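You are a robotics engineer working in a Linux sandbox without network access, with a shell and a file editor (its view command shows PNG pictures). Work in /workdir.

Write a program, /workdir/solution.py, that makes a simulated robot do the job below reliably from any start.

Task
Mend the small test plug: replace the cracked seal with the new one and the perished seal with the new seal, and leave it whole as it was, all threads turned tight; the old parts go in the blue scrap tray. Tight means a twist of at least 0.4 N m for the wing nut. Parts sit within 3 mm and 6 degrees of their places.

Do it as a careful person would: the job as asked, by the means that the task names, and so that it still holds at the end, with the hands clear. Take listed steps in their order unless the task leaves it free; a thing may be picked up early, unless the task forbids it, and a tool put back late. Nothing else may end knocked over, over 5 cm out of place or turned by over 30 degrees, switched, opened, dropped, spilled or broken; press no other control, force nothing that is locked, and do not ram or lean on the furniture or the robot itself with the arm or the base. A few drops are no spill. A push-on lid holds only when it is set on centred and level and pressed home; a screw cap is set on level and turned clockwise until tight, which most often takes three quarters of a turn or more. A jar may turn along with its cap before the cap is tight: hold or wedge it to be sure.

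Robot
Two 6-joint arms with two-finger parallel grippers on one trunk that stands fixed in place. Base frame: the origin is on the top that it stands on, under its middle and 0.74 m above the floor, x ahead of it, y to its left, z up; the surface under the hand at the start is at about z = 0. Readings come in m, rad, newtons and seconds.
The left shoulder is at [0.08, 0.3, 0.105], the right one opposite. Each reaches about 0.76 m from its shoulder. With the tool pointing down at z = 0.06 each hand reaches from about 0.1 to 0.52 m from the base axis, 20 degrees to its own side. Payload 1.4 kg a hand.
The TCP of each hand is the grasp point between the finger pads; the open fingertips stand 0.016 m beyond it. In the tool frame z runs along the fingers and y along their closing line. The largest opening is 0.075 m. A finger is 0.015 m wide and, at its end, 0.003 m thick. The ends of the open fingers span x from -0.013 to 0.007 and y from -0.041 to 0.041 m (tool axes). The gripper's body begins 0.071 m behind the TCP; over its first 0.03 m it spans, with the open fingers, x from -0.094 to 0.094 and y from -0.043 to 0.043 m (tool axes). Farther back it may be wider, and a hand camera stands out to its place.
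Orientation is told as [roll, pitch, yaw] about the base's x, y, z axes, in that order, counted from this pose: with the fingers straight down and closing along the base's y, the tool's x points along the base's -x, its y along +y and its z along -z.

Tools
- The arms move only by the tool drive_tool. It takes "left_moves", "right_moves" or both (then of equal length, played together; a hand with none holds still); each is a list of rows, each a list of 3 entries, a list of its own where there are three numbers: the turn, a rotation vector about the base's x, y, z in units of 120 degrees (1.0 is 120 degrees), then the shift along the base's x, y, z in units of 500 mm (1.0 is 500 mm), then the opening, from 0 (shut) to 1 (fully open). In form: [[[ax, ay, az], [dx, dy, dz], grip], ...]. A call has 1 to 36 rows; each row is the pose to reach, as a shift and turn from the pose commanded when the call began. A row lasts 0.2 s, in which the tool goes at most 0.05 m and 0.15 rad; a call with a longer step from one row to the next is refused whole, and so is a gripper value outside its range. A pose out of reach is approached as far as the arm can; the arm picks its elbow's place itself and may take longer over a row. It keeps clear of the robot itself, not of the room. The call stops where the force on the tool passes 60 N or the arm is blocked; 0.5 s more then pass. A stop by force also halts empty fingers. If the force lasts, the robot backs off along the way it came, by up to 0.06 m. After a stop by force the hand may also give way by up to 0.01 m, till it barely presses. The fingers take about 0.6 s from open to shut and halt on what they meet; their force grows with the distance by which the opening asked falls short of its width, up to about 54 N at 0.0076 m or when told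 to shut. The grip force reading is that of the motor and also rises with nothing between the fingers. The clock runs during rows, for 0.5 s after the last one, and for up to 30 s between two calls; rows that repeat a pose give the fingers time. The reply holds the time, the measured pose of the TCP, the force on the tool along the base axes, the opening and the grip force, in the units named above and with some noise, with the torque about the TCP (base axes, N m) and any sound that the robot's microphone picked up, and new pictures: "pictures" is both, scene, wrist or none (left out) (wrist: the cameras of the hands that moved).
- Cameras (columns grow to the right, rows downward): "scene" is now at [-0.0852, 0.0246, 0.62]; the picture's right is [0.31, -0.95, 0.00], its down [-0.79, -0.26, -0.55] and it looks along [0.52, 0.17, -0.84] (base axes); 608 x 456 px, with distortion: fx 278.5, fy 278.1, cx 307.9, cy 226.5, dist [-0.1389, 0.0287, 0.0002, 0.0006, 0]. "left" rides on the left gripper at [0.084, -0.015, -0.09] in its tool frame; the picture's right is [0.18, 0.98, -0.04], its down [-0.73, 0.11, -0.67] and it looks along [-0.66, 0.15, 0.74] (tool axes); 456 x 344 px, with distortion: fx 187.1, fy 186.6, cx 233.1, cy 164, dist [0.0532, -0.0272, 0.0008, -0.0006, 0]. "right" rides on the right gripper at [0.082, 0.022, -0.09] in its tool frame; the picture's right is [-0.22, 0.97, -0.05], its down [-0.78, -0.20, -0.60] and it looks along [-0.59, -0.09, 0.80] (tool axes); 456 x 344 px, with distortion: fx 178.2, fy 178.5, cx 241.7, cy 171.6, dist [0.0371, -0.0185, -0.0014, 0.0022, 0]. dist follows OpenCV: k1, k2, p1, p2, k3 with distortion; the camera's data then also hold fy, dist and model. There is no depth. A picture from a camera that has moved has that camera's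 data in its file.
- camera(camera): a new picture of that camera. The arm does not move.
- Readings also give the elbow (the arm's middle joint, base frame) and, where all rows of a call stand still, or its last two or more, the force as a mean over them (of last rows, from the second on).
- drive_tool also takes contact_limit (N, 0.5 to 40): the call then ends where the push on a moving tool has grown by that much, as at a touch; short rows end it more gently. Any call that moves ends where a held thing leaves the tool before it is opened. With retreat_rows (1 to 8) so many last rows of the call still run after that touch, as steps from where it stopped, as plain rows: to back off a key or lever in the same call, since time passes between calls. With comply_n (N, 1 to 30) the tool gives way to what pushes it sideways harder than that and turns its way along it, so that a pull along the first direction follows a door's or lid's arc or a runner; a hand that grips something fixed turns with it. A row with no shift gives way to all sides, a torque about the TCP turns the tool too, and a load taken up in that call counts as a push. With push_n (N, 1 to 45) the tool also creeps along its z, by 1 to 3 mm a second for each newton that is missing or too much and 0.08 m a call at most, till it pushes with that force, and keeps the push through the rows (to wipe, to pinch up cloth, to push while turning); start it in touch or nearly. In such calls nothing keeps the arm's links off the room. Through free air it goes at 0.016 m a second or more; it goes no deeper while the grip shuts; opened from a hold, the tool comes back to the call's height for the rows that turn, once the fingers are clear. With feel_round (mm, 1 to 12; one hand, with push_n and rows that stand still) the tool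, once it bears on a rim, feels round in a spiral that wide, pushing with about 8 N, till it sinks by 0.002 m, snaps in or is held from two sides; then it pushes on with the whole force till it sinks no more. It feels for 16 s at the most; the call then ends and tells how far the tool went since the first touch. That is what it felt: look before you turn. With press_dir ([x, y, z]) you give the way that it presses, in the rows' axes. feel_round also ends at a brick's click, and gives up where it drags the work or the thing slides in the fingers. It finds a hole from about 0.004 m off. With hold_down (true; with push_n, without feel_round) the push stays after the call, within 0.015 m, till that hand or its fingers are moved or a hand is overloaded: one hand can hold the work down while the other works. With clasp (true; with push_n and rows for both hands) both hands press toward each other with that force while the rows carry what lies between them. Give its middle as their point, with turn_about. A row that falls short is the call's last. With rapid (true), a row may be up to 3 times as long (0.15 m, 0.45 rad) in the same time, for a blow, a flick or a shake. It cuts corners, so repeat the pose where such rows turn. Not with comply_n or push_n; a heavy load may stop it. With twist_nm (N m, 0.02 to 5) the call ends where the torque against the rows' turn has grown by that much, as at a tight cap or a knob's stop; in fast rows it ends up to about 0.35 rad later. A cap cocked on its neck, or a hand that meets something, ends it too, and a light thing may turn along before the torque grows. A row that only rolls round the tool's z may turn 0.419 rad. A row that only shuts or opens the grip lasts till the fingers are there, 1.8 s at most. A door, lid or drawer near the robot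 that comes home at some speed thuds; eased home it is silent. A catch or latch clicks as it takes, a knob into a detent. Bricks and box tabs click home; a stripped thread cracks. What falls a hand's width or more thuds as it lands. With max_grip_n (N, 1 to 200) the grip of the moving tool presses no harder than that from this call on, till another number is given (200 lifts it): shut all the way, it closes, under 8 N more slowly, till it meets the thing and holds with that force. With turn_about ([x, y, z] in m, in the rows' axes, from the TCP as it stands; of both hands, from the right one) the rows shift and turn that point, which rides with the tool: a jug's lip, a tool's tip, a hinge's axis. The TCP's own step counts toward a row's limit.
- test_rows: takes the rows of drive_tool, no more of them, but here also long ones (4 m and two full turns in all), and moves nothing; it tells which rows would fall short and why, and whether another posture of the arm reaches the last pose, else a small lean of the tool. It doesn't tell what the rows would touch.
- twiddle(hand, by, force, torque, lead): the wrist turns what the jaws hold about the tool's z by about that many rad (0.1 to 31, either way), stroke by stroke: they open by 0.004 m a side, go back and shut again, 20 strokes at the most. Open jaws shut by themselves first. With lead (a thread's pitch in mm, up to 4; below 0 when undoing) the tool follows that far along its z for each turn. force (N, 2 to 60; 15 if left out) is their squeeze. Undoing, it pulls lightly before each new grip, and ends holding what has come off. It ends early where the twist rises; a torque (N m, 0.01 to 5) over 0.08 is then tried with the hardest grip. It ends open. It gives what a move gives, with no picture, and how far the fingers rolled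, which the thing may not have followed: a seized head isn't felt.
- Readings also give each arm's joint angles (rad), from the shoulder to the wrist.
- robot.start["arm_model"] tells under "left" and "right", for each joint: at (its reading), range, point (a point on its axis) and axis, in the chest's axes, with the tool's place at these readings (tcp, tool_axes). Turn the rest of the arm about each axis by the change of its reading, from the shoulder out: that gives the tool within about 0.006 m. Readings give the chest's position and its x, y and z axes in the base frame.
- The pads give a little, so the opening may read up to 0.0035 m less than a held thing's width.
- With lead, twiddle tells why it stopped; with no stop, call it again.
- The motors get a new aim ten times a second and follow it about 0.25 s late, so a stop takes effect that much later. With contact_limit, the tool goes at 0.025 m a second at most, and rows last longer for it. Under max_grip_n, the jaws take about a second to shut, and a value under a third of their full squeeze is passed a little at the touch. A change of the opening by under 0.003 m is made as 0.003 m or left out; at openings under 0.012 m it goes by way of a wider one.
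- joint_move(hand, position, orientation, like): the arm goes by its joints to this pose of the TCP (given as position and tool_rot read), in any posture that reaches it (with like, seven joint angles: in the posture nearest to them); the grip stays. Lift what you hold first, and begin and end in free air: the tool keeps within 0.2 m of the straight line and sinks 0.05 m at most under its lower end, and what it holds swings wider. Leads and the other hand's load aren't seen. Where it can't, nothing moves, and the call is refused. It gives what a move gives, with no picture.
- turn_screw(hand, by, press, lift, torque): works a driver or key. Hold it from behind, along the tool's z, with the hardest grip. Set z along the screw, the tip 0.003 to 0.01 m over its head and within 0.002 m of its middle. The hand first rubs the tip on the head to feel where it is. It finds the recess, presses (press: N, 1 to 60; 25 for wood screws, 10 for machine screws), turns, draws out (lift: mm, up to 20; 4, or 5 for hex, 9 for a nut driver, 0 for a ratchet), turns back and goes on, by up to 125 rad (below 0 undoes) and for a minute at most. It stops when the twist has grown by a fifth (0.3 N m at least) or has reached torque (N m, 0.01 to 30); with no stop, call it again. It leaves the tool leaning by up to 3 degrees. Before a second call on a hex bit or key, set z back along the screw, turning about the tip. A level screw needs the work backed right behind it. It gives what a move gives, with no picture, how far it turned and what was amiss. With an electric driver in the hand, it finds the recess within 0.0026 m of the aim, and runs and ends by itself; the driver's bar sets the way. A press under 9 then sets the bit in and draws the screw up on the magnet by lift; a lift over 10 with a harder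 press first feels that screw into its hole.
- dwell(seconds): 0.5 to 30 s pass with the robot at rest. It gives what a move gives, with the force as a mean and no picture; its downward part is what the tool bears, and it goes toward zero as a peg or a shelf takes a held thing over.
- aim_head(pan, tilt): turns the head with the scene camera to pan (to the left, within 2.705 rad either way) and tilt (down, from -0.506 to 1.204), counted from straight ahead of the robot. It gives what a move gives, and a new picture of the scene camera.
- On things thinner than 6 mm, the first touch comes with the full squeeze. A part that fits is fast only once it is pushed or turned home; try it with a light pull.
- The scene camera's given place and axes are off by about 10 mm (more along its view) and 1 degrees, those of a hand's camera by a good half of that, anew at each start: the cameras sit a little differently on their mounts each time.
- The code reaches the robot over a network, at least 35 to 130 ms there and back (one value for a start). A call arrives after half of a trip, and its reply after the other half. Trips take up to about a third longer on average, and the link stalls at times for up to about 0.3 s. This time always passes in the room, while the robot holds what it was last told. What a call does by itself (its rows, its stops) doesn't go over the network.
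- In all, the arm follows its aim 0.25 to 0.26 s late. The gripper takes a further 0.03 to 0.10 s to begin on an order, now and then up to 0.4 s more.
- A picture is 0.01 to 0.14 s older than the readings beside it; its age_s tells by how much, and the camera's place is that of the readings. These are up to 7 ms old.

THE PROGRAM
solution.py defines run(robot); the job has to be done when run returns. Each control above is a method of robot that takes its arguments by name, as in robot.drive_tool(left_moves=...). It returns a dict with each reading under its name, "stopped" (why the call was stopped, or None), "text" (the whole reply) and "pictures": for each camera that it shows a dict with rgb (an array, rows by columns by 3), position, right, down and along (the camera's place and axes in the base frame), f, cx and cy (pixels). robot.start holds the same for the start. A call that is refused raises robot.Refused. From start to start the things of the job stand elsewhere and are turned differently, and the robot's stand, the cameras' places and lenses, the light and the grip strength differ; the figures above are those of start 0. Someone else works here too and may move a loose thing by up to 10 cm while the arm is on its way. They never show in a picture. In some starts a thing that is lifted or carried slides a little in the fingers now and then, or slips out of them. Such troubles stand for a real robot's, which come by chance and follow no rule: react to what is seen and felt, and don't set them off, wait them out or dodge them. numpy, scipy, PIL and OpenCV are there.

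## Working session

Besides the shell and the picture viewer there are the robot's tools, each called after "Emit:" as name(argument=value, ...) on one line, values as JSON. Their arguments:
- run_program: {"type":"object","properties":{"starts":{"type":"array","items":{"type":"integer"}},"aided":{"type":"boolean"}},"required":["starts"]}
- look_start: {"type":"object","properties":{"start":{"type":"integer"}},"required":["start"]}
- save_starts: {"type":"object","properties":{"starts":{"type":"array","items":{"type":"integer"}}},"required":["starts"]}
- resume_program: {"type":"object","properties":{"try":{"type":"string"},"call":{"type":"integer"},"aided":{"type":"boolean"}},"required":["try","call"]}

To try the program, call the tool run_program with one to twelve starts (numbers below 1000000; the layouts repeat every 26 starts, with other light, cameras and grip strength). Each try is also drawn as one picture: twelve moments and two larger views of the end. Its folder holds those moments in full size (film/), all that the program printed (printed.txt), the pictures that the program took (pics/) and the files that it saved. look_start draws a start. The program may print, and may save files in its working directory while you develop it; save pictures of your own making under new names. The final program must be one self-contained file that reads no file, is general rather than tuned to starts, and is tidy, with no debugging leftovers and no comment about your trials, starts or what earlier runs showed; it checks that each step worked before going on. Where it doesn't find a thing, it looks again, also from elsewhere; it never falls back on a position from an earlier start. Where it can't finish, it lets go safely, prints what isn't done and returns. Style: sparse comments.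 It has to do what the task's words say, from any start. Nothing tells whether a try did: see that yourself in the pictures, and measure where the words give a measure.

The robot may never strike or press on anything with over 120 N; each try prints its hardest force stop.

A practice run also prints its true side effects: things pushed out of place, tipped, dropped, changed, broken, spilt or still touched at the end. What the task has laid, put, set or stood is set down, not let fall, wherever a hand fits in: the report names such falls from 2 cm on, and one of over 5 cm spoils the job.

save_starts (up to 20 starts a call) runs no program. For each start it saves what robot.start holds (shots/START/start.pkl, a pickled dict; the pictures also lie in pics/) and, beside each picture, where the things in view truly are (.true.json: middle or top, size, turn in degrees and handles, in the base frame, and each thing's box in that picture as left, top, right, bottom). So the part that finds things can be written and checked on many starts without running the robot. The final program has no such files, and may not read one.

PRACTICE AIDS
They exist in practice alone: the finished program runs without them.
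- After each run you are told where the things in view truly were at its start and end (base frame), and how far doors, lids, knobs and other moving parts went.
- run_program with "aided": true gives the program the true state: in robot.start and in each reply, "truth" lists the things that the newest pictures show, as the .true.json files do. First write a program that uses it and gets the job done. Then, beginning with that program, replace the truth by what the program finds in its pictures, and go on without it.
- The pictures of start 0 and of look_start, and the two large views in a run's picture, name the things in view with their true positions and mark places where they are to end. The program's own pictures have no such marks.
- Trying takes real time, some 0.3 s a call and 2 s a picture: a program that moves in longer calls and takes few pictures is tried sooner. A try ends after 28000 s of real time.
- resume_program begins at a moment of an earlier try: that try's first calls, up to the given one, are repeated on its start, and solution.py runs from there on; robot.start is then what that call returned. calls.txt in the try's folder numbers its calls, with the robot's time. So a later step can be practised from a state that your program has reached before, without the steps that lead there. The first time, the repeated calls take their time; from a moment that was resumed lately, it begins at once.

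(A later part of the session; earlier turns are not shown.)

```bash
cd /workdir && cat src/survey.py src/sight.py
```

```text
from geo import *


CELL = 0.00125
APEX = np.array([0.003, 0.0015, 0.0178])      # outline tip of a finger, y from its pad


def blur(image, sigma):
    return cv2.GaussianBlur(image, (0, 0), sigma)


def box(xs, ys, zs):
    return np.array([[x, y, z] for x in xs for y in ys for z in zs], float)


def hand_mask(view, mount, gap, margin):
    solids = [box((-0.09, 0.0), (-0.06, 0.06), (-0.066, -0.12))]
    for side in (-1, 1):
        end = box((-0.012, 0.001 + margin), (-margin, 0.003 + margin), (TIP + margin,))
        pad = box((-0.016, 0.008 + margin), (-margin, 0.007 + margin), (0.0,))
        root = box((-0.045, 0.012 + margin), (-margin, 0.03 + margin), (-0.07,))
        solids.append((np.vstack([end, pad, root]) + [0, gap / 2, 0]) * [1, side, 1])
    return np.any([view.lens.outline(mount.inv()(s)) for s in solids], 0)


def tones(rgb, sigma):
    """Log brightness, red over green and green over blue."""
    L = np.log(blur(rgb.astype(np.float32), sigma) + 6)
    return np.dstack([L.mean(2), L[..., 0] - L[..., 1], L[..., 1] - L[..., 2]])


def wood_tone(view, tone):
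    v, u = np.mgrid[0:tone.shape[0]:4, 0:tone.shape[1]:4]
    d = view.lens.rays(np.dstack([u, v])) @ view.pose.R.T
    sample = tone[v, u]
    below = (d[..., 2] < -0.65 * np.linalg.norm(d, axis=2)) & ~view.hidden[v, u]
    warm = below & (sample[..., 1] + sample[..., 2] > 0.2)
    return np.median(sample[warm] if warm.sum() > 50 else sample.reshape(-1, 3), 0)


def wood_mask(view):
    if view.wood is None:
        tone = tones(view.rgb, 1.2)
        light, red, green = wood_tone(view, tone)
        cooler = red + green - tone[..., 1] - tone[..., 2]
        glare = np.clip((blur(view.rgb[..., 0], 1.2) - 235.0) / 15, 0, 1)
        mask = (np.abs(tone[..., 1] - red * (1 - 0.5 * glare)) < 0.2) & (cooler > -0.6) & (tone[..., 0] > light - 1.1)
        mask &= (cooler < 0.08 + 0.14 * (red + green) + 0.7 * red * glare) & ~view.hidden
        mask = cv2.morphologyEx(mask.astype(np.uint8), cv2.MORPH_CLOSE, np.ones((5, 5)))
        view.wood = cv2.erode(mask, np.ones((5, 5)))
    return view.wood


class Grain:
    """The wood grain of one picture, as seen from straight above."""

    def __init__(self, view):
        self.pose = view.pose
        radius = np.clip(2.0 * self.pose.p[2], 0.1, 0.36)
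        self.origin = np.floor((self.pose.p[:2] - radius) / CELL).astype(int)
        n = int(2 * radius / CELL) // 4 * 4
        steps = np.arange(0, n, 4) + 1.5
        x, y = np.meshgrid(steps + self.origin[0], steps + self.origin[1])
        pixels = np.clip(view.pixels(np.dstack([x, y, 0 * x]) * CELL), -1e4, 1e4)
        pixels = cv2.resize(pixels.astype(np.float32), (n, n))
        disc = cv2.circle(np.zeros((n, n), np.float32), (n // 2, n // 2), n // 2 - 3, 1, -1)
        self.mask = mask = cv2.remap(wood_mask(view), pixels, None, cv2.INTER_NEAREST) * disc
        grey = np.log(blur(view.rgb.astype(np.float32).mean(2), 0.5) + 10)
        grey = cv2.remap(grey, pixels, None, cv2.INTER_LINEAR, borderMode=cv2.BORDER_REPLICATE)

        def mean(image, sigma):
            return blur(image * mask, sigma) / (blur(mask, sigma) + 1e-6)

        band = (mean(grey, 0.9) - mean(grey, 4)) * mask
        self.image = band / np.sqrt(mean(band * band, 5) + 1e-4)
        self.cover = cv2.blur(mask, (29, 29))

    def rays(self, cells):
        points = self.pose.inv()(np.c_[cells * CELL, np.zeros(len(cells))])
        return points / points[:, 2:]

    def overlap(self, other):
        lo = np.maximum(self.origin, other.origin)
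        hi = np.minimum(self.origin + len(self.mask), other.origin + len(other.mask))
        if (hi <= lo).any():
            return 0.0
        a, b = (g.mask[lo[1] - g.origin[1]:hi[1] - g.origin[1]:4, lo[0] - g.origin[0]:hi[0] - g.origin[0]:4]
                for g in (self, other))
        return float((a * b).sum())

    def match(self, other, reach, half=14, stride=16):
        """Rays to the same patches in both pictures, and the weight of each pair."""
        found, wide = [], half + reach
        for y in range(half, len(self.mask) - half, stride):
            for x in range(half, len(self.mask) - half, stride):
                u, v = self.origin - other.origin + (x, y)
                if (self.cover[y, x] < 0.75 or min(u, v) < wide or max(u, v) >= len(other.mask) - wide
                        or other.cover[v, u] < 0.65):
                    continue
                score = cv2.matchTemplate(other.image[v - wide:v + wide + 1, u - wide:u + wide + 1],
                                          self.image[y - half:y + half + 1, x - half:x + half + 1],
                                          cv2.TM_CCORR_NORMED)
                _, best, _, (i, j) = cv2.minMaxLoc(score)
                if best < 0.5 or min(i, j) == 0 or max(i, j) == 2 * reach:
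                    continue
                n = score[j - 1:j + 2, i - 1:i + 2].astype(float)
                mixed = (n[0, 2] + n[2, 0] - n[2, 2] - n[0, 0]) / 4
                curve = np.array([[2 * best - n[1, 0] - n[1, 2], mixed], [mixed, 2 * best - n[0, 1] - n[2, 1]]])
                if np.linalg.det(curve) < 1e-4:
                    continue
                fine = np.linalg.solve(curve, np.array([n[1, 2] - n[1, 0], n[2, 1] - n[0, 1]]) / 2)
                if np.abs(fine).max() < 1.2:
                    cell = self.origin + (x, y)
                    weight = np.linalg.cholesky(curve * 30 * best / (1.05 - best)).T
                    found.append((cell, cell + (i - reach, j - reach) + fine, weight))
        if not found:
            return None
        here, there, weight = map(np.array, zip(*found))
        rays = other.rays(there)
        stretch = np.stack([(other.rays(there + e) - rays)[:, :2] for e in np.eye(2)], 2)
        return self.rays(here), rays, weight @ np.linalg.inv(stretch)


def transfer(a, b, rays_a, rays_b, weight):
    """Misfit of bench points carried from camera a to camera b, and its derivatives."""
    d = rays_a @ a.R.T
    d = d / d[:, 2:]
    X = a.p - d * a.p[2]
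    seen = (X - b.p) @ b.R
    uv = seen[:, :2] / seen[:, 2:]
    P = np.concatenate([np.broadcast_to(np.eye(2), (len(X), 2, 2)), -uv[:, :, None]], 2) / seen[:, 2, None, None]
    G = weight @ P @ b.R.T
    M = G @ (np.eye(3) - d[:, :, None] * UP)
    misfit = (weight @ (uv - rays_b[:, :2])[:, :, None])[:, :, 0]
    return misfit, np.concatenate([M, -M @ skew(X - a.p)], 2), np.concatenate([-G, G @ skew(X - b.p)], 2)


class Survey:
    """Learns where one hand truly is from the grain that its camera sees. The bench top is z = 0.

    Unknowns: camera mount (6), joint offsets (6), height of the base (1) and its lean (2).
    """

    SPREAD = np.array([0.006] * 3 + [0.01] * 3 + [0.002, 0.01, 0.015, 0.04, 0.04, 0.04] + [0.008, 0.005, 0.005])
    USUAL = np.r_[np.zeros(14), -0.013]
    SLACK = np.radians([0.13, 0.1, 0.1, 0.1, 0.12, 0.1])

    def __init__(self, chain, mount):
        self.chain, self.given_mount = chain, mount
        self.x = self.USUAL.copy()
        self.views, self.links, self.tips = [], [], []
        self.settled, self.shift = False, Pose()

    @property
    def mount(self):
        return self.given_mount.nudged(self.x[:6])

    @property
    def base(self):
        R, foot = rotv([*self.x[13:], 0.0]), np.r_[self.chain.foot, 0.0]
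        return self.shift @ Pose(R, foot - R @ foot + UP * self.x[12])

    def tool(self, q):
        return self.base @ self.chain.forward(q + self.x[6:12])[0]

    def _kinematic(self, view):
        base = self.base
        tool, J = self.chain.forward(view.q + self.x[6:12])
        tool = base @ tool
        camera = tool @ self.mount
        J = np.kron(np.eye(2), base.R) @ J
        J[:3] -= skew(camera.p - tool.p) @ J[3:]
        lean = np.vstack([-skew(camera.p - np.r_[self.chain.foot, 0.0]), np.eye(3)])[:, :2]
        W = np.linalg.inv(J) / self.SLACK[:, None] * (1.0 if view.free else 0.1)
        Jx = np.hstack([np.kron(np.eye(2), tool.R), J, np.eye(6)[:, 2:3], lean])
        return W @ view.pose.minus(camera), W, -W @ Jx

    def _tip_misfit(self, x):
        back = self.given_mount.nudged(x[:6]).inv()
        return np.concatenate([self.views[0].lens.pixels(back(point)) - pixel for point, pixel in self.tips]) / 0.4

    def _adjust(self, views, links, scales, calibrate):
        slot = {id(v): slice(15 + 6 * i, 21 + 6 * i) for i, v in enumerate(views)}
        own = slice(0, 15)
        agreed = 0
        for scale in scales:
            H, g = np.zeros((15 + 6 * len(views),) * 2), np.zeros(15 + 6 * len(views))

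            def add(misfit, *blocks):
                for rows, A in blocks:
                    g[rows] += A.T @ misfit
                    for columns, B in blocks:
                        H[rows, columns] += A.T @ B

            add((self.x - self.USUAL) / self.SPREAD * calibrate, (own, np.diag(1 / self.SPREAD)))
            if self.tips and calibrate:
                misfit = self._tip_misfit(self.x)
                add(misfit, (own, np.array([self._tip_misfit(self.x + 1e-5 * e) - misfit for e in np.eye(15)]).T / 1e-5))
            for view in views:
                misfit, Jv, Jx = self._kinematic(view)
                w = (1 + misfit @ misfit / 30) ** -0.25
                add(w * misfit, (slot[id(view)], w * Jv), (own, w * Jx * calibrate))
            agreed = 0
            for a, b, pairs in links:
                misfit, Ja, Jb = transfer(a.pose, b.pose, *pairs)
                error = np.linalg.norm(misfit, axis=1)
                agreed += (error < 2.5).sum() * (a is views[-1])
                w = 0.6 / (1 + (error / scale) ** 2)
                add((misfit * w[:, None]).ravel(), *[(slot[id(v)], (J * w[:, None, None]).reshape(-1, 6))
                                                     for v, J in ((a, Ja), (b, Jb)) if id(v) in slot])
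            step = -np.linalg.solve(H, g)
            self.x = self.x + step[own]
            for view in views:
                view.pose = view.pose.nudged(step[slot[id(view)]])
        return agreed

    def _link(self, view, reach):
        view.grain = Grain(view)
        nearest = sorted(self.views, key=lambda other: -view.grain.overlap(other.grain))[:4]
        pairs = [(other, view.grain.match(other.grain, reach)) for other in nearest]
        return [(view, other, found) for other, found in pairs if found]

    def place(self, view):
        """Sets the pose of a new view; until settled, it also refines the arm's geometry."""
        view.pose = guess = self.tool(view.q) @ self.mount
        if self.settled:
            links = self._link(view, 5 if view.free else 9)
            view.agreed = self._adjust([view], links, (10, 6, 3, 3), False)
            if view.agreed < max(25, 0.5 * sum(len(link[2][0]) for link in links)):
                view.pose, view.agreed = guess, 0
            view.grain = None
            return
        for reach, scales in ((14, (40, 20, 10, 6)), (4, (5, 3, 3))):
            links = self._link(view, reach)
            if links:
                self._adjust([view], links, scales, False)
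                view.agreed = self._adjust(self.views + [view], self.links + links, scales, True)
            for other in self.views + [view]:
                if np.abs(other.pose.minus(other.grain.pose) / np.repeat([0.002, 0.005], 3)).max() > 1:
                    other.grain = Grain(other)
        self.views.append(view)
        self.links += links

    def find_tips(self):
        """Ties the camera to the open fingers, which stand still in all pictures."""
        views = [v for v in self.views if v.gap > SPAN - 0.001]
        lens, back = views[0].lens, self.mount.inv()
        stack = np.percentile([v.rgb.mean(2) for v in views], 75, axis=0).astype(np.float32)
        self.tips = []
        for side in (-1, 1):
            point = (APEX + [0, SPAN / 2, 0]) * [1, side, 1]
            tip, root = lens.pixels(back(np.array([point, point + [0.0, side * 0.003, -0.025]])))
            along = (tip - root) / norm(tip - root)
            a, b = np.meshgrid(np.arange(-22, 22, 0.2), np.arange(-22, 22, 0.2), indexing="ij")
            pixels = tip + a[..., None] * along + b[..., None] * [-along[1], along[0]]
            patch = cv2.remap(stack, pixels.astype(np.float32), None, cv2.INTER_CUBIC)
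            dark, near = np.percentile(patch, 3), a > -99
            for _ in range(2):
                labels, _ = ndimage.label(patch < (dark + np.percentile(patch[near], 65)) / 2)
                if not labels[0].any():
                    return False
                finger = labels == np.bincount(labels[0][labels[0] > 0]).argmax()
                end = finger & (a > a[finger].max() - 1.5)
                near = np.hypot(a - a[end].mean(), b - b[end].mean()) < 6
            self.tips.append((point, tip + a[end].max() * along + b[end].mean() * np.array([-along[1], along[0]])))
        return True

    def settle(self):
        if not self.find_tips() or np.abs(self._tip_misfit(self.x)).max() > 25:
            self.tips = []
        self._adjust(self.views, self.links, (3, 3, 3), True)
        for view in self.views:
            view.grain = Grain(view)
        self.settled = True

    def _mosaic(self, middle, half):
        total = np.zeros((2 * half, 2 * half), np.float32)
        for grain in (view.grain for view in self.views):
            total += cv2.warpAffine(grain.image, np.c_[np.eye(2), grain.origin - middle / CELL + half], total.shape)
        return total / np.sqrt(blur(total * total, 12) + 1)

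    def align_to(self, other):
        """Shifts this arm's frame onto that of the other arm, by the grain that both have seen."""
        middle, half, reach = np.array([0.25, 0.0, 0.0]), 280, 40
        fixed, own = other._mosaic(middle[:2], half + reach), self._mosaic(middle[:2], half)
        turns = np.arange(-6.0, 6.1, 0.3)
        turned = (cv2.warpAffine(own, cv2.getRotationMatrix2D((half, half), -turn, 1), own.shape) for turn in turns)
        scores = np.array([cv2.matchTemplate(fixed, image, cv2.TM_CCORR) for image in turned])
        k, y, x = np.unravel_index(scores.argmax(), scores.shape)
        dbg("align", turns[k], (x - reach) * 1.25, (y - reach) * 1.25, scores.max() / scores.std())
        if scores.max() > 6 * scores.std():
            self.shift = Pose(rz(np.radians(turns[k])), middle + np.r_[x - reach, y - reach, 0] * CELL) @ Pose(p=-middle)
            for view in self.views:
                view.pose = self.shift @ view.pose
                view.grain = Grain(view)
from survey import *


STEM = 0.123        # all sizes of the plug scale with the measured height of its stem
WING = np.array([[0.0145, 0.0015], [0.0288, 0.0175], [0.0283, 0.0305], [0.021, 0.0317], [0.0112, 0.012]])
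TOPPLED = ((2.14, 0.0, 0.0194), (1.57, 0.42, 0.015), (1.57, -0.42, 0.015))      # tilt, roll and height of the foot
TRAY_FLOOR = 0.0045
HALF_TURN = np.arange(-1.5, 1.6, 0.2)


def circle(radius, z=0.0, n=24):
    a = np.arange(n) * 2 * np.pi / n
    return np.c_[radius * np.cos(a), radius * np.sin(a), np.full(n, z)]
< truncated lines 309-336 >
... in range(12):
            before = best
            for step in np.diag(steps)[steps > 0]:
                for trial in (x + step, x - step):
                    value = score(trial)
                    if value > best:
                        x, best = trial, value
                        break
            if best == before:
                break
        steps = steps / 2
    return x, best


def peaks(image, radius, count):
    rows, columns = np.nonzero((image == cv2.dilate(image, disc(radius))) & (image > 0))
    order = np.argsort(-image[rows, columns])[:count]
    return list(zip(rows[order], columns[order]))


def meet(rays):
    """The point nearest to most of the rays, and its distance from each."""
    across = np.array([np.eye(3) - np.outer(d, d) / (d @ d) for _, d in rays])
    origins, weights = np.array([p for p, _ in rays]), np.ones(len(rays))
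    for scale in (0.01, 0.005, 0.002, 0.001, 0.001):
        point = np.linalg.solve(np.einsum("n,nij->ij", weights, across),
                                np.einsum("n,nij,nj->i", weights, across, origins))
        misses = np.linalg.norm(np.einsum("nij,nj->ni", across, point - origins), axis=1)
        weights = 1 / (1 + (misses / scale) ** 2)
    return point, misses


def red_mask(view):
    tone = tones(view.rgb, 0.6)
    _, red, green = wood_tone(view, tone)
    least = np.clip(red - 0.5 * green + 0.33, 0.22, 0.55)
    return (tone[..., 1] - 0.5 * np.maximum(tone[..., 2], 0) > least) & ~view.hidden


def redness(view):
    """From -1 to 1, with its zero on the edge of a red thing whether that stands before wood or steel."""
    _, red, green = np.exp(wood_tone(view, tones(view.rgb, 0.6)))
    R, G, B = blur(view.rgb.astype(np.float32), 0.5).transpose(2, 0, 1)
    k = np.clip((red - 1) / max(1 - 1 / green, 0.1), 0, 1)
    excess = R - G - k * (G - B) - G * max(red - 1 - k * (1 - 1 / green), 0)
    level = cv2.dilate(excess * red_mask(view), disc(2))
    full = np.maximum(level, 0.4 * cv2.dilate(level, disc(12)) + 1)
    return np.where(level > 0, np.clip(4 * excess / full - 1.6, -1, 1), -1) * ~view.hidden


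def things(view, mask, z, least):
    """Places at height z of the patches in a mask that are as large as a part."""
    _, _, stats, middles = cv2.connectedComponentsWithStats(mask)
    places = view.on_level(middles, z)
    areas = stats[:, 4] * (view.pose.inv()(places)[:, 2] / view.lens.f[0]) ** 2
    return [place for place, area in zip(places[1:], areas[1:]) if least < area < 4e-3 and norm(place) < 0.85]


def red_things(view, z):
    return things(view, cv2.morphologyEx(red_mask(view).astype(np.uint8), cv2.MORPH_CLOSE, disc(3)), z, 1e-4)


def spot_plug(view):
    """Rough place of the plug: a red nut high above a dark, bluish plate that lies on the wood."""
    tone, wood = tones(view.rgb, 0.8), wood_mask(view)
    light, red, green = wood_tone(view, tone)
    plate = (tone[..., 1] + tone[..., 2] < min(0.12, red + green - 0.45)) & (tone[..., 0] < light + 0.1) & ~view.hidden
    best, found = 0.15, None
    for top in red_things(view, STEM):
        foot = top * [1, 1, 0]
        score = (sample(plate, view.pixels(foot + circle(0.04))).mean()
                 * sample(wood, view.pixels(foot + circle(0.105))).mean())
        if score > best:
            best, found = score, top
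    return found


class Silhouette:
    def __init__(self, view, evidence, bounds, zoom=2):
        corners = view.pixels(bounds)
        self.view, self.zoom, self.origin = view, zoom, np.clip(corners.min(0), 0, view.lens.size - 2).astype(int)
        end = np.clip(corners.max(0), self.origin + 2, view.lens.size).astype(int)
        patch = evidence[self.origin[1]:end[1], self.origin[0]:end[0]]
        self.evidence = cv2.resize(patch.astype(np.float32), None, fx=zoom, fy=zoom)

    def match(self, solids, fills=(1,)):
        """Evidence inside the outline of convex solids, and the area of that outline."""
        mask = np.zeros(self.evidence.shape, np.uint8)
        for solid, fill in zip(solids, fills):
            pixels = (self.view.pixels(solid) - self.origin + 0.5) * self.zoom - 0.5
            cv2.fillConvexPoly(mask, cv2.convexHull(np.clip(pixels * 16, -1e5, 1e5).astype(np.int32)), fill, 8, 4)
        return np.array([(self.evidence * mask).sum(), mask.sum() + 1.0])


def fit_nut(views, guess, scale, steps, turns=(0.0,), lie=Pose()):
    """Pose of the nut's foot, moved from the guess along those of its axes that have a step, and its fit."""
    bounds = guess(UP * 0.015) + box(*[(-1, 1)] * 3) * (0.04 + 3 * max(steps[:3]))
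    outlines = [Silhouette(view, redness(view), bounds) for view in views]

    def posed(x):
        return guess @ Pose(rotv([x[3], x[4], 0.0]) @ rz(x[5]), x[:3]) @ lie

    def match(x):
        solids = [posed(x)(solid * scale) for solid in NUT]
        return sum(outline.match(solids, fills=(1, 0, 1, 1)) for outline in outlines)

    start = max((np.r_[np.zeros(5), turn] for turn in turns), key=lambda x: match(x)[0])
    x, score = climb(lambda x: match(x)[0], start, steps, 5)
    return posed(x), score / max(match(x)[1], sum(np.maximum(outline.evidence, 0).sum() for outline in outlines))


def fit_loose_nut(view, place, scale):
    """The same for a nut that stands or lies near a place."""
    steps = [0.003, 0.003, 0, 0, 0, 0.1]
    standing = fit_nut([view], Pose(p=place), scale, steps, HALF_TURN)
    if standing[1] > 0.75:
        return standing
    lies = [Pose(rotv([-tilt, 0.0, 0.0]) @ rz(roll), np.array([0.0, -0.01, z]) * scale) for tilt, roll, z in TOPPLED]
    lying = [fit_nut([view], Pose(rz(turn), place), scale, steps, HALF_TURN / 2, lie)
             for lie in lies for turn in np.arange(4) * np.pi / 2]
    return max([standing] + lying, key=lambda fit: fit[1])


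def fit_tray(view, plug, size):
    """Pose and size of the blue tray, and how much of it is in view; None if it isn't there."""
    tone = tones(view.rgb, 0.8)
    warmth, wood = tone[..., 1] + tone[..., 2], wood_tone(view, tone)[1:].sum()
    stand = plug * [1, 1, 0] + np.vstack([circle(0.08), circle(0.03, plug[2])])
    beside = ~view.outline(stand)
    blue = beside & (warmth < 0.3 * wood - 0.38)
    seen = blue | (beside & ~view.hidden)
    bare = seen & (warmth > 0.6 * wood)
    count, labels = cv2.connectedComponents(cv2.morphologyEx(blue.astype(np.uint8), cv2.MORPH_OPEN, disc(1)))

    def solid(x, grown=0.0):
        return Pose(rz(x[2]), [*x[:2], 0.0])(box((-0.5, 0.5), (-0.5, 0.5), (0, 1)) * [*x[3:] + grown, 0.03])

    best, found = 0.0, None
    for patch in (labels == label for label in range(1, count)):
        floor = view.on_level(np.argwhere(patch)[::5, ::-1], 0.01)
        if len(floor) < 50:
            continue
        middle, extent, _ = cv2.minAreaRect(floor[:, :2].astype(np.float32))
        if min(extent) < 0.06 or max(extent) > 0.35 or norm(np.abs(middle) - [0.06, 0.3]) > 0.7:
            continue
        outline = Silhouette(view, 1.0 * patch - bare - 0.1 * seen,
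                             np.r_[middle, 0.0] + box((-0.2, 0.2), (-0.2, 0.2), (0, 0.03)), 1)

        def score(x):
            return outline.match([solid(x)])[0] / patch.sum() - 20 * norm(x[3:] - size) ** 2

        starts = [climb(score, np.r_[middle, turn, size], [0.015, 0.015, 0.2, 0, 0], 1) for turn in np.arange(0, 3, 0.52)]
        x, _ = climb(score, max(starts, key=lambda start: start[1])[0], [0.006, 0.006, 0.06, 0.006, 0.006])
        inside, around = (view.outline(solid(x, grown)) for grown in (0.0, 0.06))
        marks = Pose(rz(x[2]), [*x[:2], 0.0])(box(*[np.linspace(-0.5, 0.5, 9)] * 2, (1,)) * [*x[3:], 0.015])
        share = sample(seen, view.pixels(marks)).mean()
        quality = inside[patch].mean() * patch[inside & seen].mean() * share
        if (quality > max(best, 0.35) and inside[patch].mean() > 0.8 and norm(x[3:] - size) < 0.03
                and bare[around & ~inside].sum() > 0.62 * seen[around & ~inside].sum()):
            best, found = quality, (Pose(rz(x[2]), [*x[:2], 0.0]), x[3:], share)
    return found


def find_bore(view, top, half):
    """The dark bore in the bright end of the stem, taken to lie at the height of top."""
    cell, scale = 0.0004, top[2] / STEM
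    grid = square(top, half + 20 * cell, cell)
    image = sample(np.log(view.rgb[..., :2].mean(2) + 25), view.pixels(grid))
    r = np.linalg.norm(square(np.zeros(3), 17 * cell, cell), axis=2) / scale
    bore, rim = r < 0.0032, (r > 0.004) & (r < 0.0062)
    contrast = cv2.filter2D(image, -1, (rim / rim.sum() - bore / bore.sum()).astype(np.float32))[20:-20, 20:-20]
    return grid[20:-20, 20:-20].reshape(-1, 3)[contrast.argmax()], float(contrast.max())


def left_behind(before, after, solid):
    """Whether a solid stood still between two views, or rode along with the camera and the nut."""
    flow = after.pixels(solid.mean(0)) - before.pixels(solid.mean(0))
    carried = cv2.dilate((red_mask(before) | before.hidden).astype(np.uint8), disc(5))
    pixels = np.argwhere(before.outline(solid) & (carried == 0))[:, ::-1]
    pixels = pixels[sample(carried, pixels + flow) == 0]
    lights = [np.log(blur(view.rgb.astype(np.float32), 0.8) + 20) for view in (before, after)]
    first, second = (light - blur(light, 3) for light in lights)
    here = sample(first, pixels).ravel()
    rode, stood = (climb(lambda shift: np.corrcoef(here, sample(second, pixels + shift).ravel())[0, 1]
                         - 0.03 * norm(shift - start) ** 2, start, [1, 1], 2)[1] for start in (0 * flow, flow))
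    dbg("   flow", flow, len(pixels), rode, stood)
    return stood > rode + 0.02


class Rings:
    """Finds rings of any colour in one picture by their edges. A ring's pose is that of its foot."""

    def __init__(self, view, covered=False):
        self.view, self.tone = view, tones(view.rgb, 0.5)
        self.wood = wood_tone(view, self.tone)
        self.light = np.log(blur(view.rgb.astype(np.float32), 0.7) + 20)
        self.open = cv2.erode((~(view.hidden | covered)).astype(np.float32), disc(1), borderValue=0)
        self.slopes = [cv2.Sobel(self.light, -1, *order, scale=0.125) for order in ((1, 0), (0, 1))]

    def score(self, pose, part, squash=0.0):
        eye = pose.inv()(self.view.pose.p)
        rim, foot = circle(part.radius, part.height - part.chamfer, 48), circle(part.radius, part.chamfer, 48)
        mouth, throat = circle(part.hole, part.height), circle(part.hole)
        facing = np.clip((foot[:, :2] @ eye[:2] / part.radius - part.radius) / (0.2 * norm(eye)), 0, 1)
        through = np.linalg.norm((throat + (eye - throat) * part.height / eye[2])[:, :2], axis=1) < part.hole
        weights = np.r_[1 - 0.6 * facing, 0.8 * facing, np.ones(len(mouth)), 0.8 * through]
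        points = np.vstack([rim, foot, mouth, throat])
        ahead = points + 0.02 * np.cross(UP, points)
        if squash:
            points, ahead = (p + squash * p * [0.35, -0.5, 0] / np.hypot(p[:, :1], p[:, 1:2]) for p in (points, ahead))
        pixels = self.view.pixels(pose(points))
        along = self.view.pixels(pose(ahead)) - pixels
        along /= np.linalg.norm(along, axis=1, keepdims=True) + 1e-9
        du, dv = (sample(slope, pixels) for slope in self.slopes)
        edge = np.linalg.norm(du * along[:, 1:] - dv * along[:, :1], axis=1)
        clutter = np.linalg.norm(du * along[:, :1] + dv * along[:, 1:], axis=1)
        seen = sample(self.open, pixels)
        return float(np.average(seen * edge / (edge + clutter + 0.07) + (1 - seen) * 0.3, weights=weights))

    def fit(self, guess, part, steps, squash=0.0):
        def posed(x):
            return guess @ Pose().nudged(x)

        x, score = climb(lambda x: self.score(posed(x), part, squash), np.zeros(6), steps)
        return posed(x), score

    def search(self, centre, half, part, count=8):
        """Level rings round a place, the clearest first."""
        cell = 0.0015 if half < 0.25 else 0.002
        grid = square(centre + UP * part.height, half + 0.035, cell)
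        pixels = self.view.pixels(grid)
        image = blur(sample(self.light, pixels), 0.7)
        dx, dy = (cv2.Sobel(image, -1, *order, scale=0.125) for order in ((1, 0), (0, 1)))
        weight = cv2.erode(sample(self.open, pixels), disc(3)) / ((dx * dx + dy * dy).sum(2) + 0.004)
        x, y, _ = square(np.zeros(3), 0.03, cell).transpose(2, 0, 1)
        r, angle = np.hypot(x, y), 2 * np.arctan2(y, x)
        kernel = np.exp(-((r - part.radius) / 0.002) ** 2) + np.exp(-((r - part.hole) / 0.002) ** 2)
        votes = (cv2.filter2D((dx * dx - dy * dy).sum(2) * weight, -1, kernel * np.cos(angle))
                 + cv2.filter2D(2 * (dx * dy).sum(2) * weight, -1, kernel * np.sin(angle)))
        votes[np.abs(grid - centre)[..., :2].max(2) > half] = 0
        found = [self.fit(Pose(p=grid[peak] - UP * part.height), part, [0.002, 0.002, 0, 0, 0, 0])
                 for peak in peaks(votes, 0.008 / cell, count)]
        found.sort(key=lambda ring: -ring[1])
        return [ring for i, ring in enumerate(found) if all(norm(ring[0].p - o.p) > 0.03 for o, _ in found[:i])]

    def _tones(self, points):
        pixels = self.view.pixels(points)
        seen = sample(self.open, pixels) > 0.9
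        return sample(self.tone, pixels)[seen] if seen.sum() > 5 else np.tile(self.wood, (6, 1))

    def kind(self, pose, part):
        """Tells the rings apart by the colour and the cracks of the top face."""
        face = self._tones(pose(circle(0.72 * part.radius, part.height, 120)))
        around = np.median(self._tones(pose(circle(1.7 * part.radius, n=36)))[:, 0])
        _, redder, yellower = np.median(face, 0) - self.wood
        _, cracks = ndimage.label(ndimage.grey_closing(face[:, 0], 9, mode="wrap") - face[:, 0] > 0.3)
        if yellower > -0.4 * self.wood[2] and redder > -0.1 and np.median(face[:, 0]) > around - 0.35:
            return "spacer"
        if cracks >= 2 or redder > 0.04:
            return "old seal"
        return "plate" if np.percentile(face[:, 0], 85) > around + 0.1 else "new seal"


def seals_in_tray(view, tray, size, seal):
    """Places of the seals in the tray: level rings, and cracked patches that aren't blue."""
    rings = Rings(view)
    foreign = view.outline(tray(box((-0.5, 0.5), (-0.5, 0.5), (1,)) * [*size - 0.016, 0.03])) & ~view.hidden
    foreign &= rings.tone[..., 1:].sum(2) > 0.3 * rings.wood[1:].sum() - 0.38
    found = [pose for pose, score in rings.search(tray.p + UP * TRAY_FLOOR, 0.07, seal)
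             if score > 0.6 - 0.16 * sample(foreign, view.pixels(pose(circle(0.017, seal.height)))).mean()]
    for pose in found:
        foreign &= ~view.outline(pose(np.vstack([circle(1.2 * seal.radius, z) for z in (0.0, seal.height)])))
    cracks = (foreign & (np.hypot(*rings.slopes).mean(2) > 0.05)).astype(np.uint8)
    patches = cv2.morphologyEx(cv2.morphologyEx(cracks, cv2.MORPH_CLOSE, disc(4)), cv2.MORPH_OPEN, disc(3))
    return found + [Pose(p=np.r_[place[:2], TRAY_FLOOR]) for place in things(view, patches, 0.02, 5e-4)]
```

```bash
cd /workdir && sed -n 10,45p src/sight.py; cat src/scene.py src/arm.py
```

```text
def circle(radius, z=0.0, n=24):
    a = np.arange(n) * 2 * np.pi / n
    return np.c_[radius * np.cos(a), radius * np.sin(a), np.full(n, z)]


def disc(radius):
    return cv2.getStructuringElement(cv2.MORPH_ELLIPSE, (2 * int(radius) + 1,) * 2)


NUT = [np.vstack([circle(0.015), circle(0.015, 0.0128)]), circle(0.008, 0.0128)] + [
    np.array([[side * r, y, z] for r, z in WING for y in (-0.003, 0.003)]) for side in (-1, 1)]


def square(centre, half, cell):
    steps = np.arange(-half, half + cell / 2, cell)
    x, y = np.meshgrid(steps, steps)
    return np.dstack([x, y, 0 * x]) + centre


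def sample(image, pixels):
    grid = np.clip(pixels, -1e4, 1e4).astype(np.float32)
    values = cv2.remap(image.astype(np.float32, copy=False), grid if grid.ndim == 3 else grid[None], None,
                       cv2.INTER_LINEAR)
    return values if grid.ndim == 3 else values[0]


def climb(score, x, steps, rounds=4):
    x, steps = np.array(x, float), np.array(steps, float)
    best = score(x)
    for _ in range(rounds):
        for _ in range(12):
            before = best
            for step in np.diag(steps)[steps > 0]:
                for trial in (x + step, x - step):
                    value = score(trial)
from sight import *


class Bench:
    """A map of the bench: where wood was seen, where tall things stand, and the tray."""

    CELL = 0.004
    GRID = square(np.array([0.2, 0.0, 0.0]), 0.7, CELL)[:, 100:]

    def __init__(self):
        self.wood = np.zeros(self.GRID.shape[:2], bool)
        self.room = np.zeros(self.wood.shape, np.float32)
        self.from_tall = np.ones(self.wood.shape, np.float32)
        self.plug = self.tray = None
        self.tray_size = np.array([0.163, 0.118])

    def at(self, layer, points):
        cells = np.round((np.asarray(points) - self.GRID[0, 0]) / self.CELL).astype(int)
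        return layer[np.clip(cells[..., 1], 0, layer.shape[0] - 1), np.clip(cells[..., 0], 0, layer.shape[1] - 1)]

    def depth(self, mask):
        return cv2.distanceTransform(mask.astype(np.uint8), cv2.DIST_L2, 5) * self.CELL

    def plan(self, view, mask, z=0.0):
        return sample(mask, view.pixels(self.GRID + UP * z)) > 0.5

    def near(self, point, distance):
        return np.linalg.norm(self.GRID[..., :2] - point[:2], axis=2) < distance

    def note_wood(self, view):
        wood = self.plan(view, wood_mask(view)) & self.near(view.pose.p, 1.6 * view.pose.p[2])
        self.wood |= cv2.morphologyEx(wood.astype(np.uint8), cv2.MORPH_CLOSE, disc(2)) > 0
        self.room = self.depth(self.wood)

    def note_tall(self, view):
        """Large patches that are neither wood, plug nor tray count as tall."""
        seen, tray = self.plan(view, ~view.hidden), self.from_tray(self.GRID) < 0.03
        other = seen & ~self.plan(view, cv2.dilate(wood_mask(view), disc(2))) & ~tray
        seen = (self.depth(seen) > 0.015) | (~seen & (self.wood | tray))
        behind = view.on_level(view.pixels(self.plug), 0.0)
        other &= ~self.near(self.plug, 0.085) & ~self.near(behind, 0.04)
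        other = other[tuple(ndimage.distance_transform_edt(~seen, return_distances=False, return_indices=True))]
        other = cv2.morphologyEx(other.astype(np.uint8), cv2.MORPH_CLOSE, disc(2))
        tall = (cv2.dilate(cv2.erode(other, disc(13)), disc(20)) & other) > 0
        self.from_tall = self.depth(~tall) - self.depth(tall)

    def note_tray(self, *views):
        """Keeps the tray's place from the view that shows most of it; tells whether any does."""
        fits = [fit for fit in (fit_tray(view, self.plug, self.tray_size) for view in views) if fit]
        if fits:
            self.tray, size, share = max(fits, key=lambda fit: fit[2])
            if share > 0.85:
                self.tray_size = (self.tray_size + size) / 2
        return bool(fits)

    def floor(self, point):
        """The point straight under a place, on the bench, in the tray or on the plug's base plate."""
        raised_floor = self.from_tray(np.r_[point[:2], 0.0]) < 0 or norm(point[:2] - self.plug[:2]) < 0.06
        return np.r_[point[:2], TRAY_FLOOR * raised_floor]

    def from_tray(self, points):
        """Distance from the tray's wall, below zero inside it."""
        if self.tray is None:
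            return np.ones(points.shape[:-1])
        beyond = np.abs(self.tray.inv()(points)[..., :2]) - self.tray_size / 2
        return np.linalg.norm(np.maximum(beyond, 0), axis=-1) + np.minimum(beyond.max(-1), 0)


def robot_mask(view, arms):
    """Where the mast and the arms are in a picture of the scene camera."""
    ball = np.vstack([circle(1.0, n=8), circle(0.7, 0.7, 8), circle(0.7, -0.7, 8)])
    limbs = [(np.zeros(3), np.array([-0.1, 0.0, 0.45]), 0.04)]
    for links in arms:
        limbs += [(a, b, 0.05 + 0.06 * a[2]) for a, b in zip(links[:-2], links[1:-1])]
        limbs.append((links[-2], (links[-2] + 2 * links[-1]) / 3, 0.07))
    return np.any([view.outline(np.vstack([a + r * ball, b + r * ball])) for a, b, r in limbs], 0)
from survey import *


HOLD = np.array([0.0, 0.0, 0.012])      # where the axis of a held part passes between the pads


class Trouble(Exception):
    """The job can't go on."""


class Slipped(Trouble):
    """A step failed and may be tried again."""


class Rig:
    """The robot with its newest readings."""

    def __init__(self, robot):
        self.robot, self.state = robot, dict(robot.start)

    def call(self, control, **arguments):
        reply = getattr(self.robot, control)(**arguments)
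        self.state.update(reply)
        return reply


def grasp(point, yaw, tilt):
    """Tool pose with upright pads round a point; the fingers lean forward by tilt."""
    R = rz(yaw) @ rotv([0.0, -tilt, 0.0]) @ DOWN
    return Pose(R, point - R @ HOLD)


def heading(pose):
    return np.arctan2(-pose.R[0, 1], pose.R[1, 1])


def tip_depth(tilt):
    return 0.0044 * np.cos(tilt) + 0.007 * abs(np.sin(tilt))


def raised(pose, height):
    return Pose(pose.R, pose.p + UP * height)


class Arm:
    def __init__(self, rig, name):
        self.rig, self.name = rig, name
        self.chain = Chain(rig.state["arm_model"][name], np.array(rig.state["chest position"]) * UP)
        picture = rig.call("camera", camera=name)["pictures"][name]
        self.survey = Survey(self.chain, self.reading.inv() @ camera_pose(picture))
        self.command, self.opening = self.reading, 1.0

    def read(self, key):
        return np.array(self.rig.state[f"{self.name}_{key}"])

    @property
    def reading(self):
        return Pose(Rotation.from_euler("xyz", self.read("tool_rot")).as_matrix() @ DOWN, self.read("position"))

    @property
    def q(self):
        return self.read("joint angles")[self.chain.use]

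    @property
    def gap(self):
        return float(self.read("finger_gap"))

    @property
    def pose(self):
        return self.survey.tool(self.q)

    def azimuth(self, point):
        return np.arctan2(point[1] - self.chain.foot[1], point[0] - self.chain.foot[0])

    def radius(self, points):
        return np.linalg.norm(points[..., :2] - self.chain.foot, axis=-1)

    def polar(self, radius, azimuth, z):
        return np.r_[self.chain.foot + radius * np.array([np.cos(azimuth), np.sin(azimuth)]), z]

    def solve(self, pose):
        """Joint readings for a pose, whatever their limits; None beyond the arm's length."""
        azimuth = self.azimuth(pose.p)
        roll = wrap(azimuth - heading(pose)) * (self.chain.axes[5] @ self.chain.tool.R[:, 2])
        q = np.array([azimuth * self.chain.axes[0, 2], 0.2, 1.5, 1.2, np.pi / 2, roll])
        goal = self.survey.base.inv() @ pose
        for _ in range(25):
            tool, J = self.chain.forward(q)
            error = goal.minus(tool)
            if np.abs(error).max() < 1e-4:
                return q - self.survey.x[6:12]
            step = np.linalg.solve(J.T @ J + 1e-5 * np.eye(6), J.T @ error)
            q = q + step / max(1.0, np.abs(step).max() / 0.4)
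        return None

    def beyond(self, pose, margin=0.03):
        """How far a pose would take the joints past their limits."""
        q = self.solve(pose)
        if q is None:
            return 0.3
        return float(np.maximum(self.chain.limits[:, 0] - q, q - self.chain.limits[:, 1]).max() + margin)

    def leaned(self, pose, most=0.9):
        """The pose, leaning outward as far as the wrist needs; None if that isn't enough."""
        point, azimuth, lean = pose(HOLD), self.azimuth(pose.p), 0.0
        while lean <= most:
            R = rotv([lean * np.sin(azimuth), -lean * np.cos(azimuth), 0.0]) @ pose.R
            excess = self.beyond(Pose(R, point - R @ HOLD))
            if excess <= 0:
                return Pose(R, point - R @ HOLD)
            lean += 0.5 * excess + 0.004
        return None

    def _motor_pose(self, pose):
        q = self.solve(pose)
        if q is None:
            raise Slipped("a pose is out of reach")
        return self.chain.forward(q)[0]

    def _rows(self, poses):
        steps = [pose.minus(self.command) for pose in poses]
        rows = [[(d[3:] / np.radians(120)).tolist(), (d[:3] / 0.5).tolist(), self.opening] for d in steps]
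        return {f"{self.name}_moves": rows}

    def _play(self, poses, pace=0.03, **options):
        """Runs through poses as the motors read them; tells why it stopped, if it did."""
        rows, last = [], self.command
        for pose in poses:
            d = pose.minus(last)
            n = max(1, int(np.ceil(max(norm(d[:3]) / pace, norm(d[3:]) / 0.145))))
            rows += [last.nudged(d * i / n) for i in range(1, n + 1)]
            last = pose
        while rows:
            reply = self.rig.call("drive_tool", **self._rows(rows[:36]), **options)
            stop = reply["stopped"] or ("out of reach" if "out of reach" in reply["text"] else None)
            self.command, done = rows[:36][-1], 36
            if stop:
                self.command = self.reading
                # Rubber that settles in the grip sets this stop off as well.
                if "left the tool" not in stop or self.gap < 0.035 or self.read("finger_force") < 1.0:
                    return stop
                done = 1 + int(np.argmin([norm(row.minus(self.command) * [5, 5, 5, 1, 1, 1]) for row in rows[:36]]))
                done = min(done, max(len(rows) - 1, 1))
            rows = rows[done:]
        return None

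    def follow(self, poses, **options):
        return self._play([self._motor_pose(pose) for pose in poses], **options)

    def swing(self, angles):
        stop = self._play([self.chain.forward(q)[0] for q in angles], pace=0.04)
        if stop:
            raise Slipped(stop)

    def move(self, pose, pace=0.015, within=None):
        """Goes in a straight line, then creeps to within a distance; returns what is left to go."""
        goal = self._motor_pose(pose)
        stop = self._play([goal], pace)
        for _ in range(4 if within else 0):
            error = goal.minus(self.reading)
            if stop or norm(error[:3]) < within or norm(self.command.p - goal.p) > 0.012:
                break
            stop = self._play([self.command.nudged(np.r_[np.clip(0.9 * error[:3], -0.005, 0.005),
                                                         np.clip(0.5 * error[3:], -0.03, 0.03)])])
        if stop:
            raise Slipped(stop)
        left = goal.p - self.reading.p
        if within and norm(left) < 0.002:
            self.command = goal     # what was added to the command is the arm's sag here
        return left

    def grip(self, gap, force=200.0):
        self.opening = float(np.clip(gap / SPAN, 0, 1))
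        self._play([self.command] * 2, max_grip_n=force)

    def objection(self, angles):
        """What the robot has against a way through these joint readings, if anything."""
        poses = [self.chain.forward(q)[0] for q in angles[::-(len(angles) // 36 + 1)][::-1]]
        text = self.rig.call("test_rows", **self._rows(poses))["text"]
        return text if "fall short" in text else None

    def admits(self, pose, waiting=False):
        """Whether the hand can come down to a pose, clear of the robot's body; a waiting arm gets room later."""
        azimuth = self.azimuth(pose.p)
        if self.beyond(pose) > 0:
            return False
        way = [self.leaned(grasp(self.polar(0.28, azimuth, 0.12), azimuth, 0.0)), self.leaned(raised(pose, 0.045), 0.3)]
        if None in way:
            return False
        for body in (self.chain.foot - pose.p[:2], -pose.p[:2]):
            way.append(Pose(pose.R, pose.p + np.r_[0.005 * body / norm(body), -0.002]))
        angles = [self.solve(corner) for corner in way]
        if any(q is None for q in angles):
            return False
        objection = self.objection(angles)
        return not objection or (waiting and "other arm" in objection)

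    def look(self, free=True, load=None):
        self._play([self.command])
        view = View(self.rig.call("camera", camera=self.name)["pictures"][self.name])
        view.q, view.gap, view.free = self.q, self.gap, free
        view.hidden = hand_mask(view, self.survey.mount, view.gap, 0.0015 if self.survey.settled else 0.006)
        if load is not None:
            view.hidden |= view.lens.outline(self.survey.mount.inv()(load))
        self.survey.place(view)
        view.tool = view.pose @ self.survey.mount.inv()
        return view

    def links(self):
        """Points along the arm, from its foot to the TCP."""
        joints = self.chain.joints(self.q)
        return np.vstack([np.r_[self.chain.foot, 0.0], joints, self.reading.p])
```

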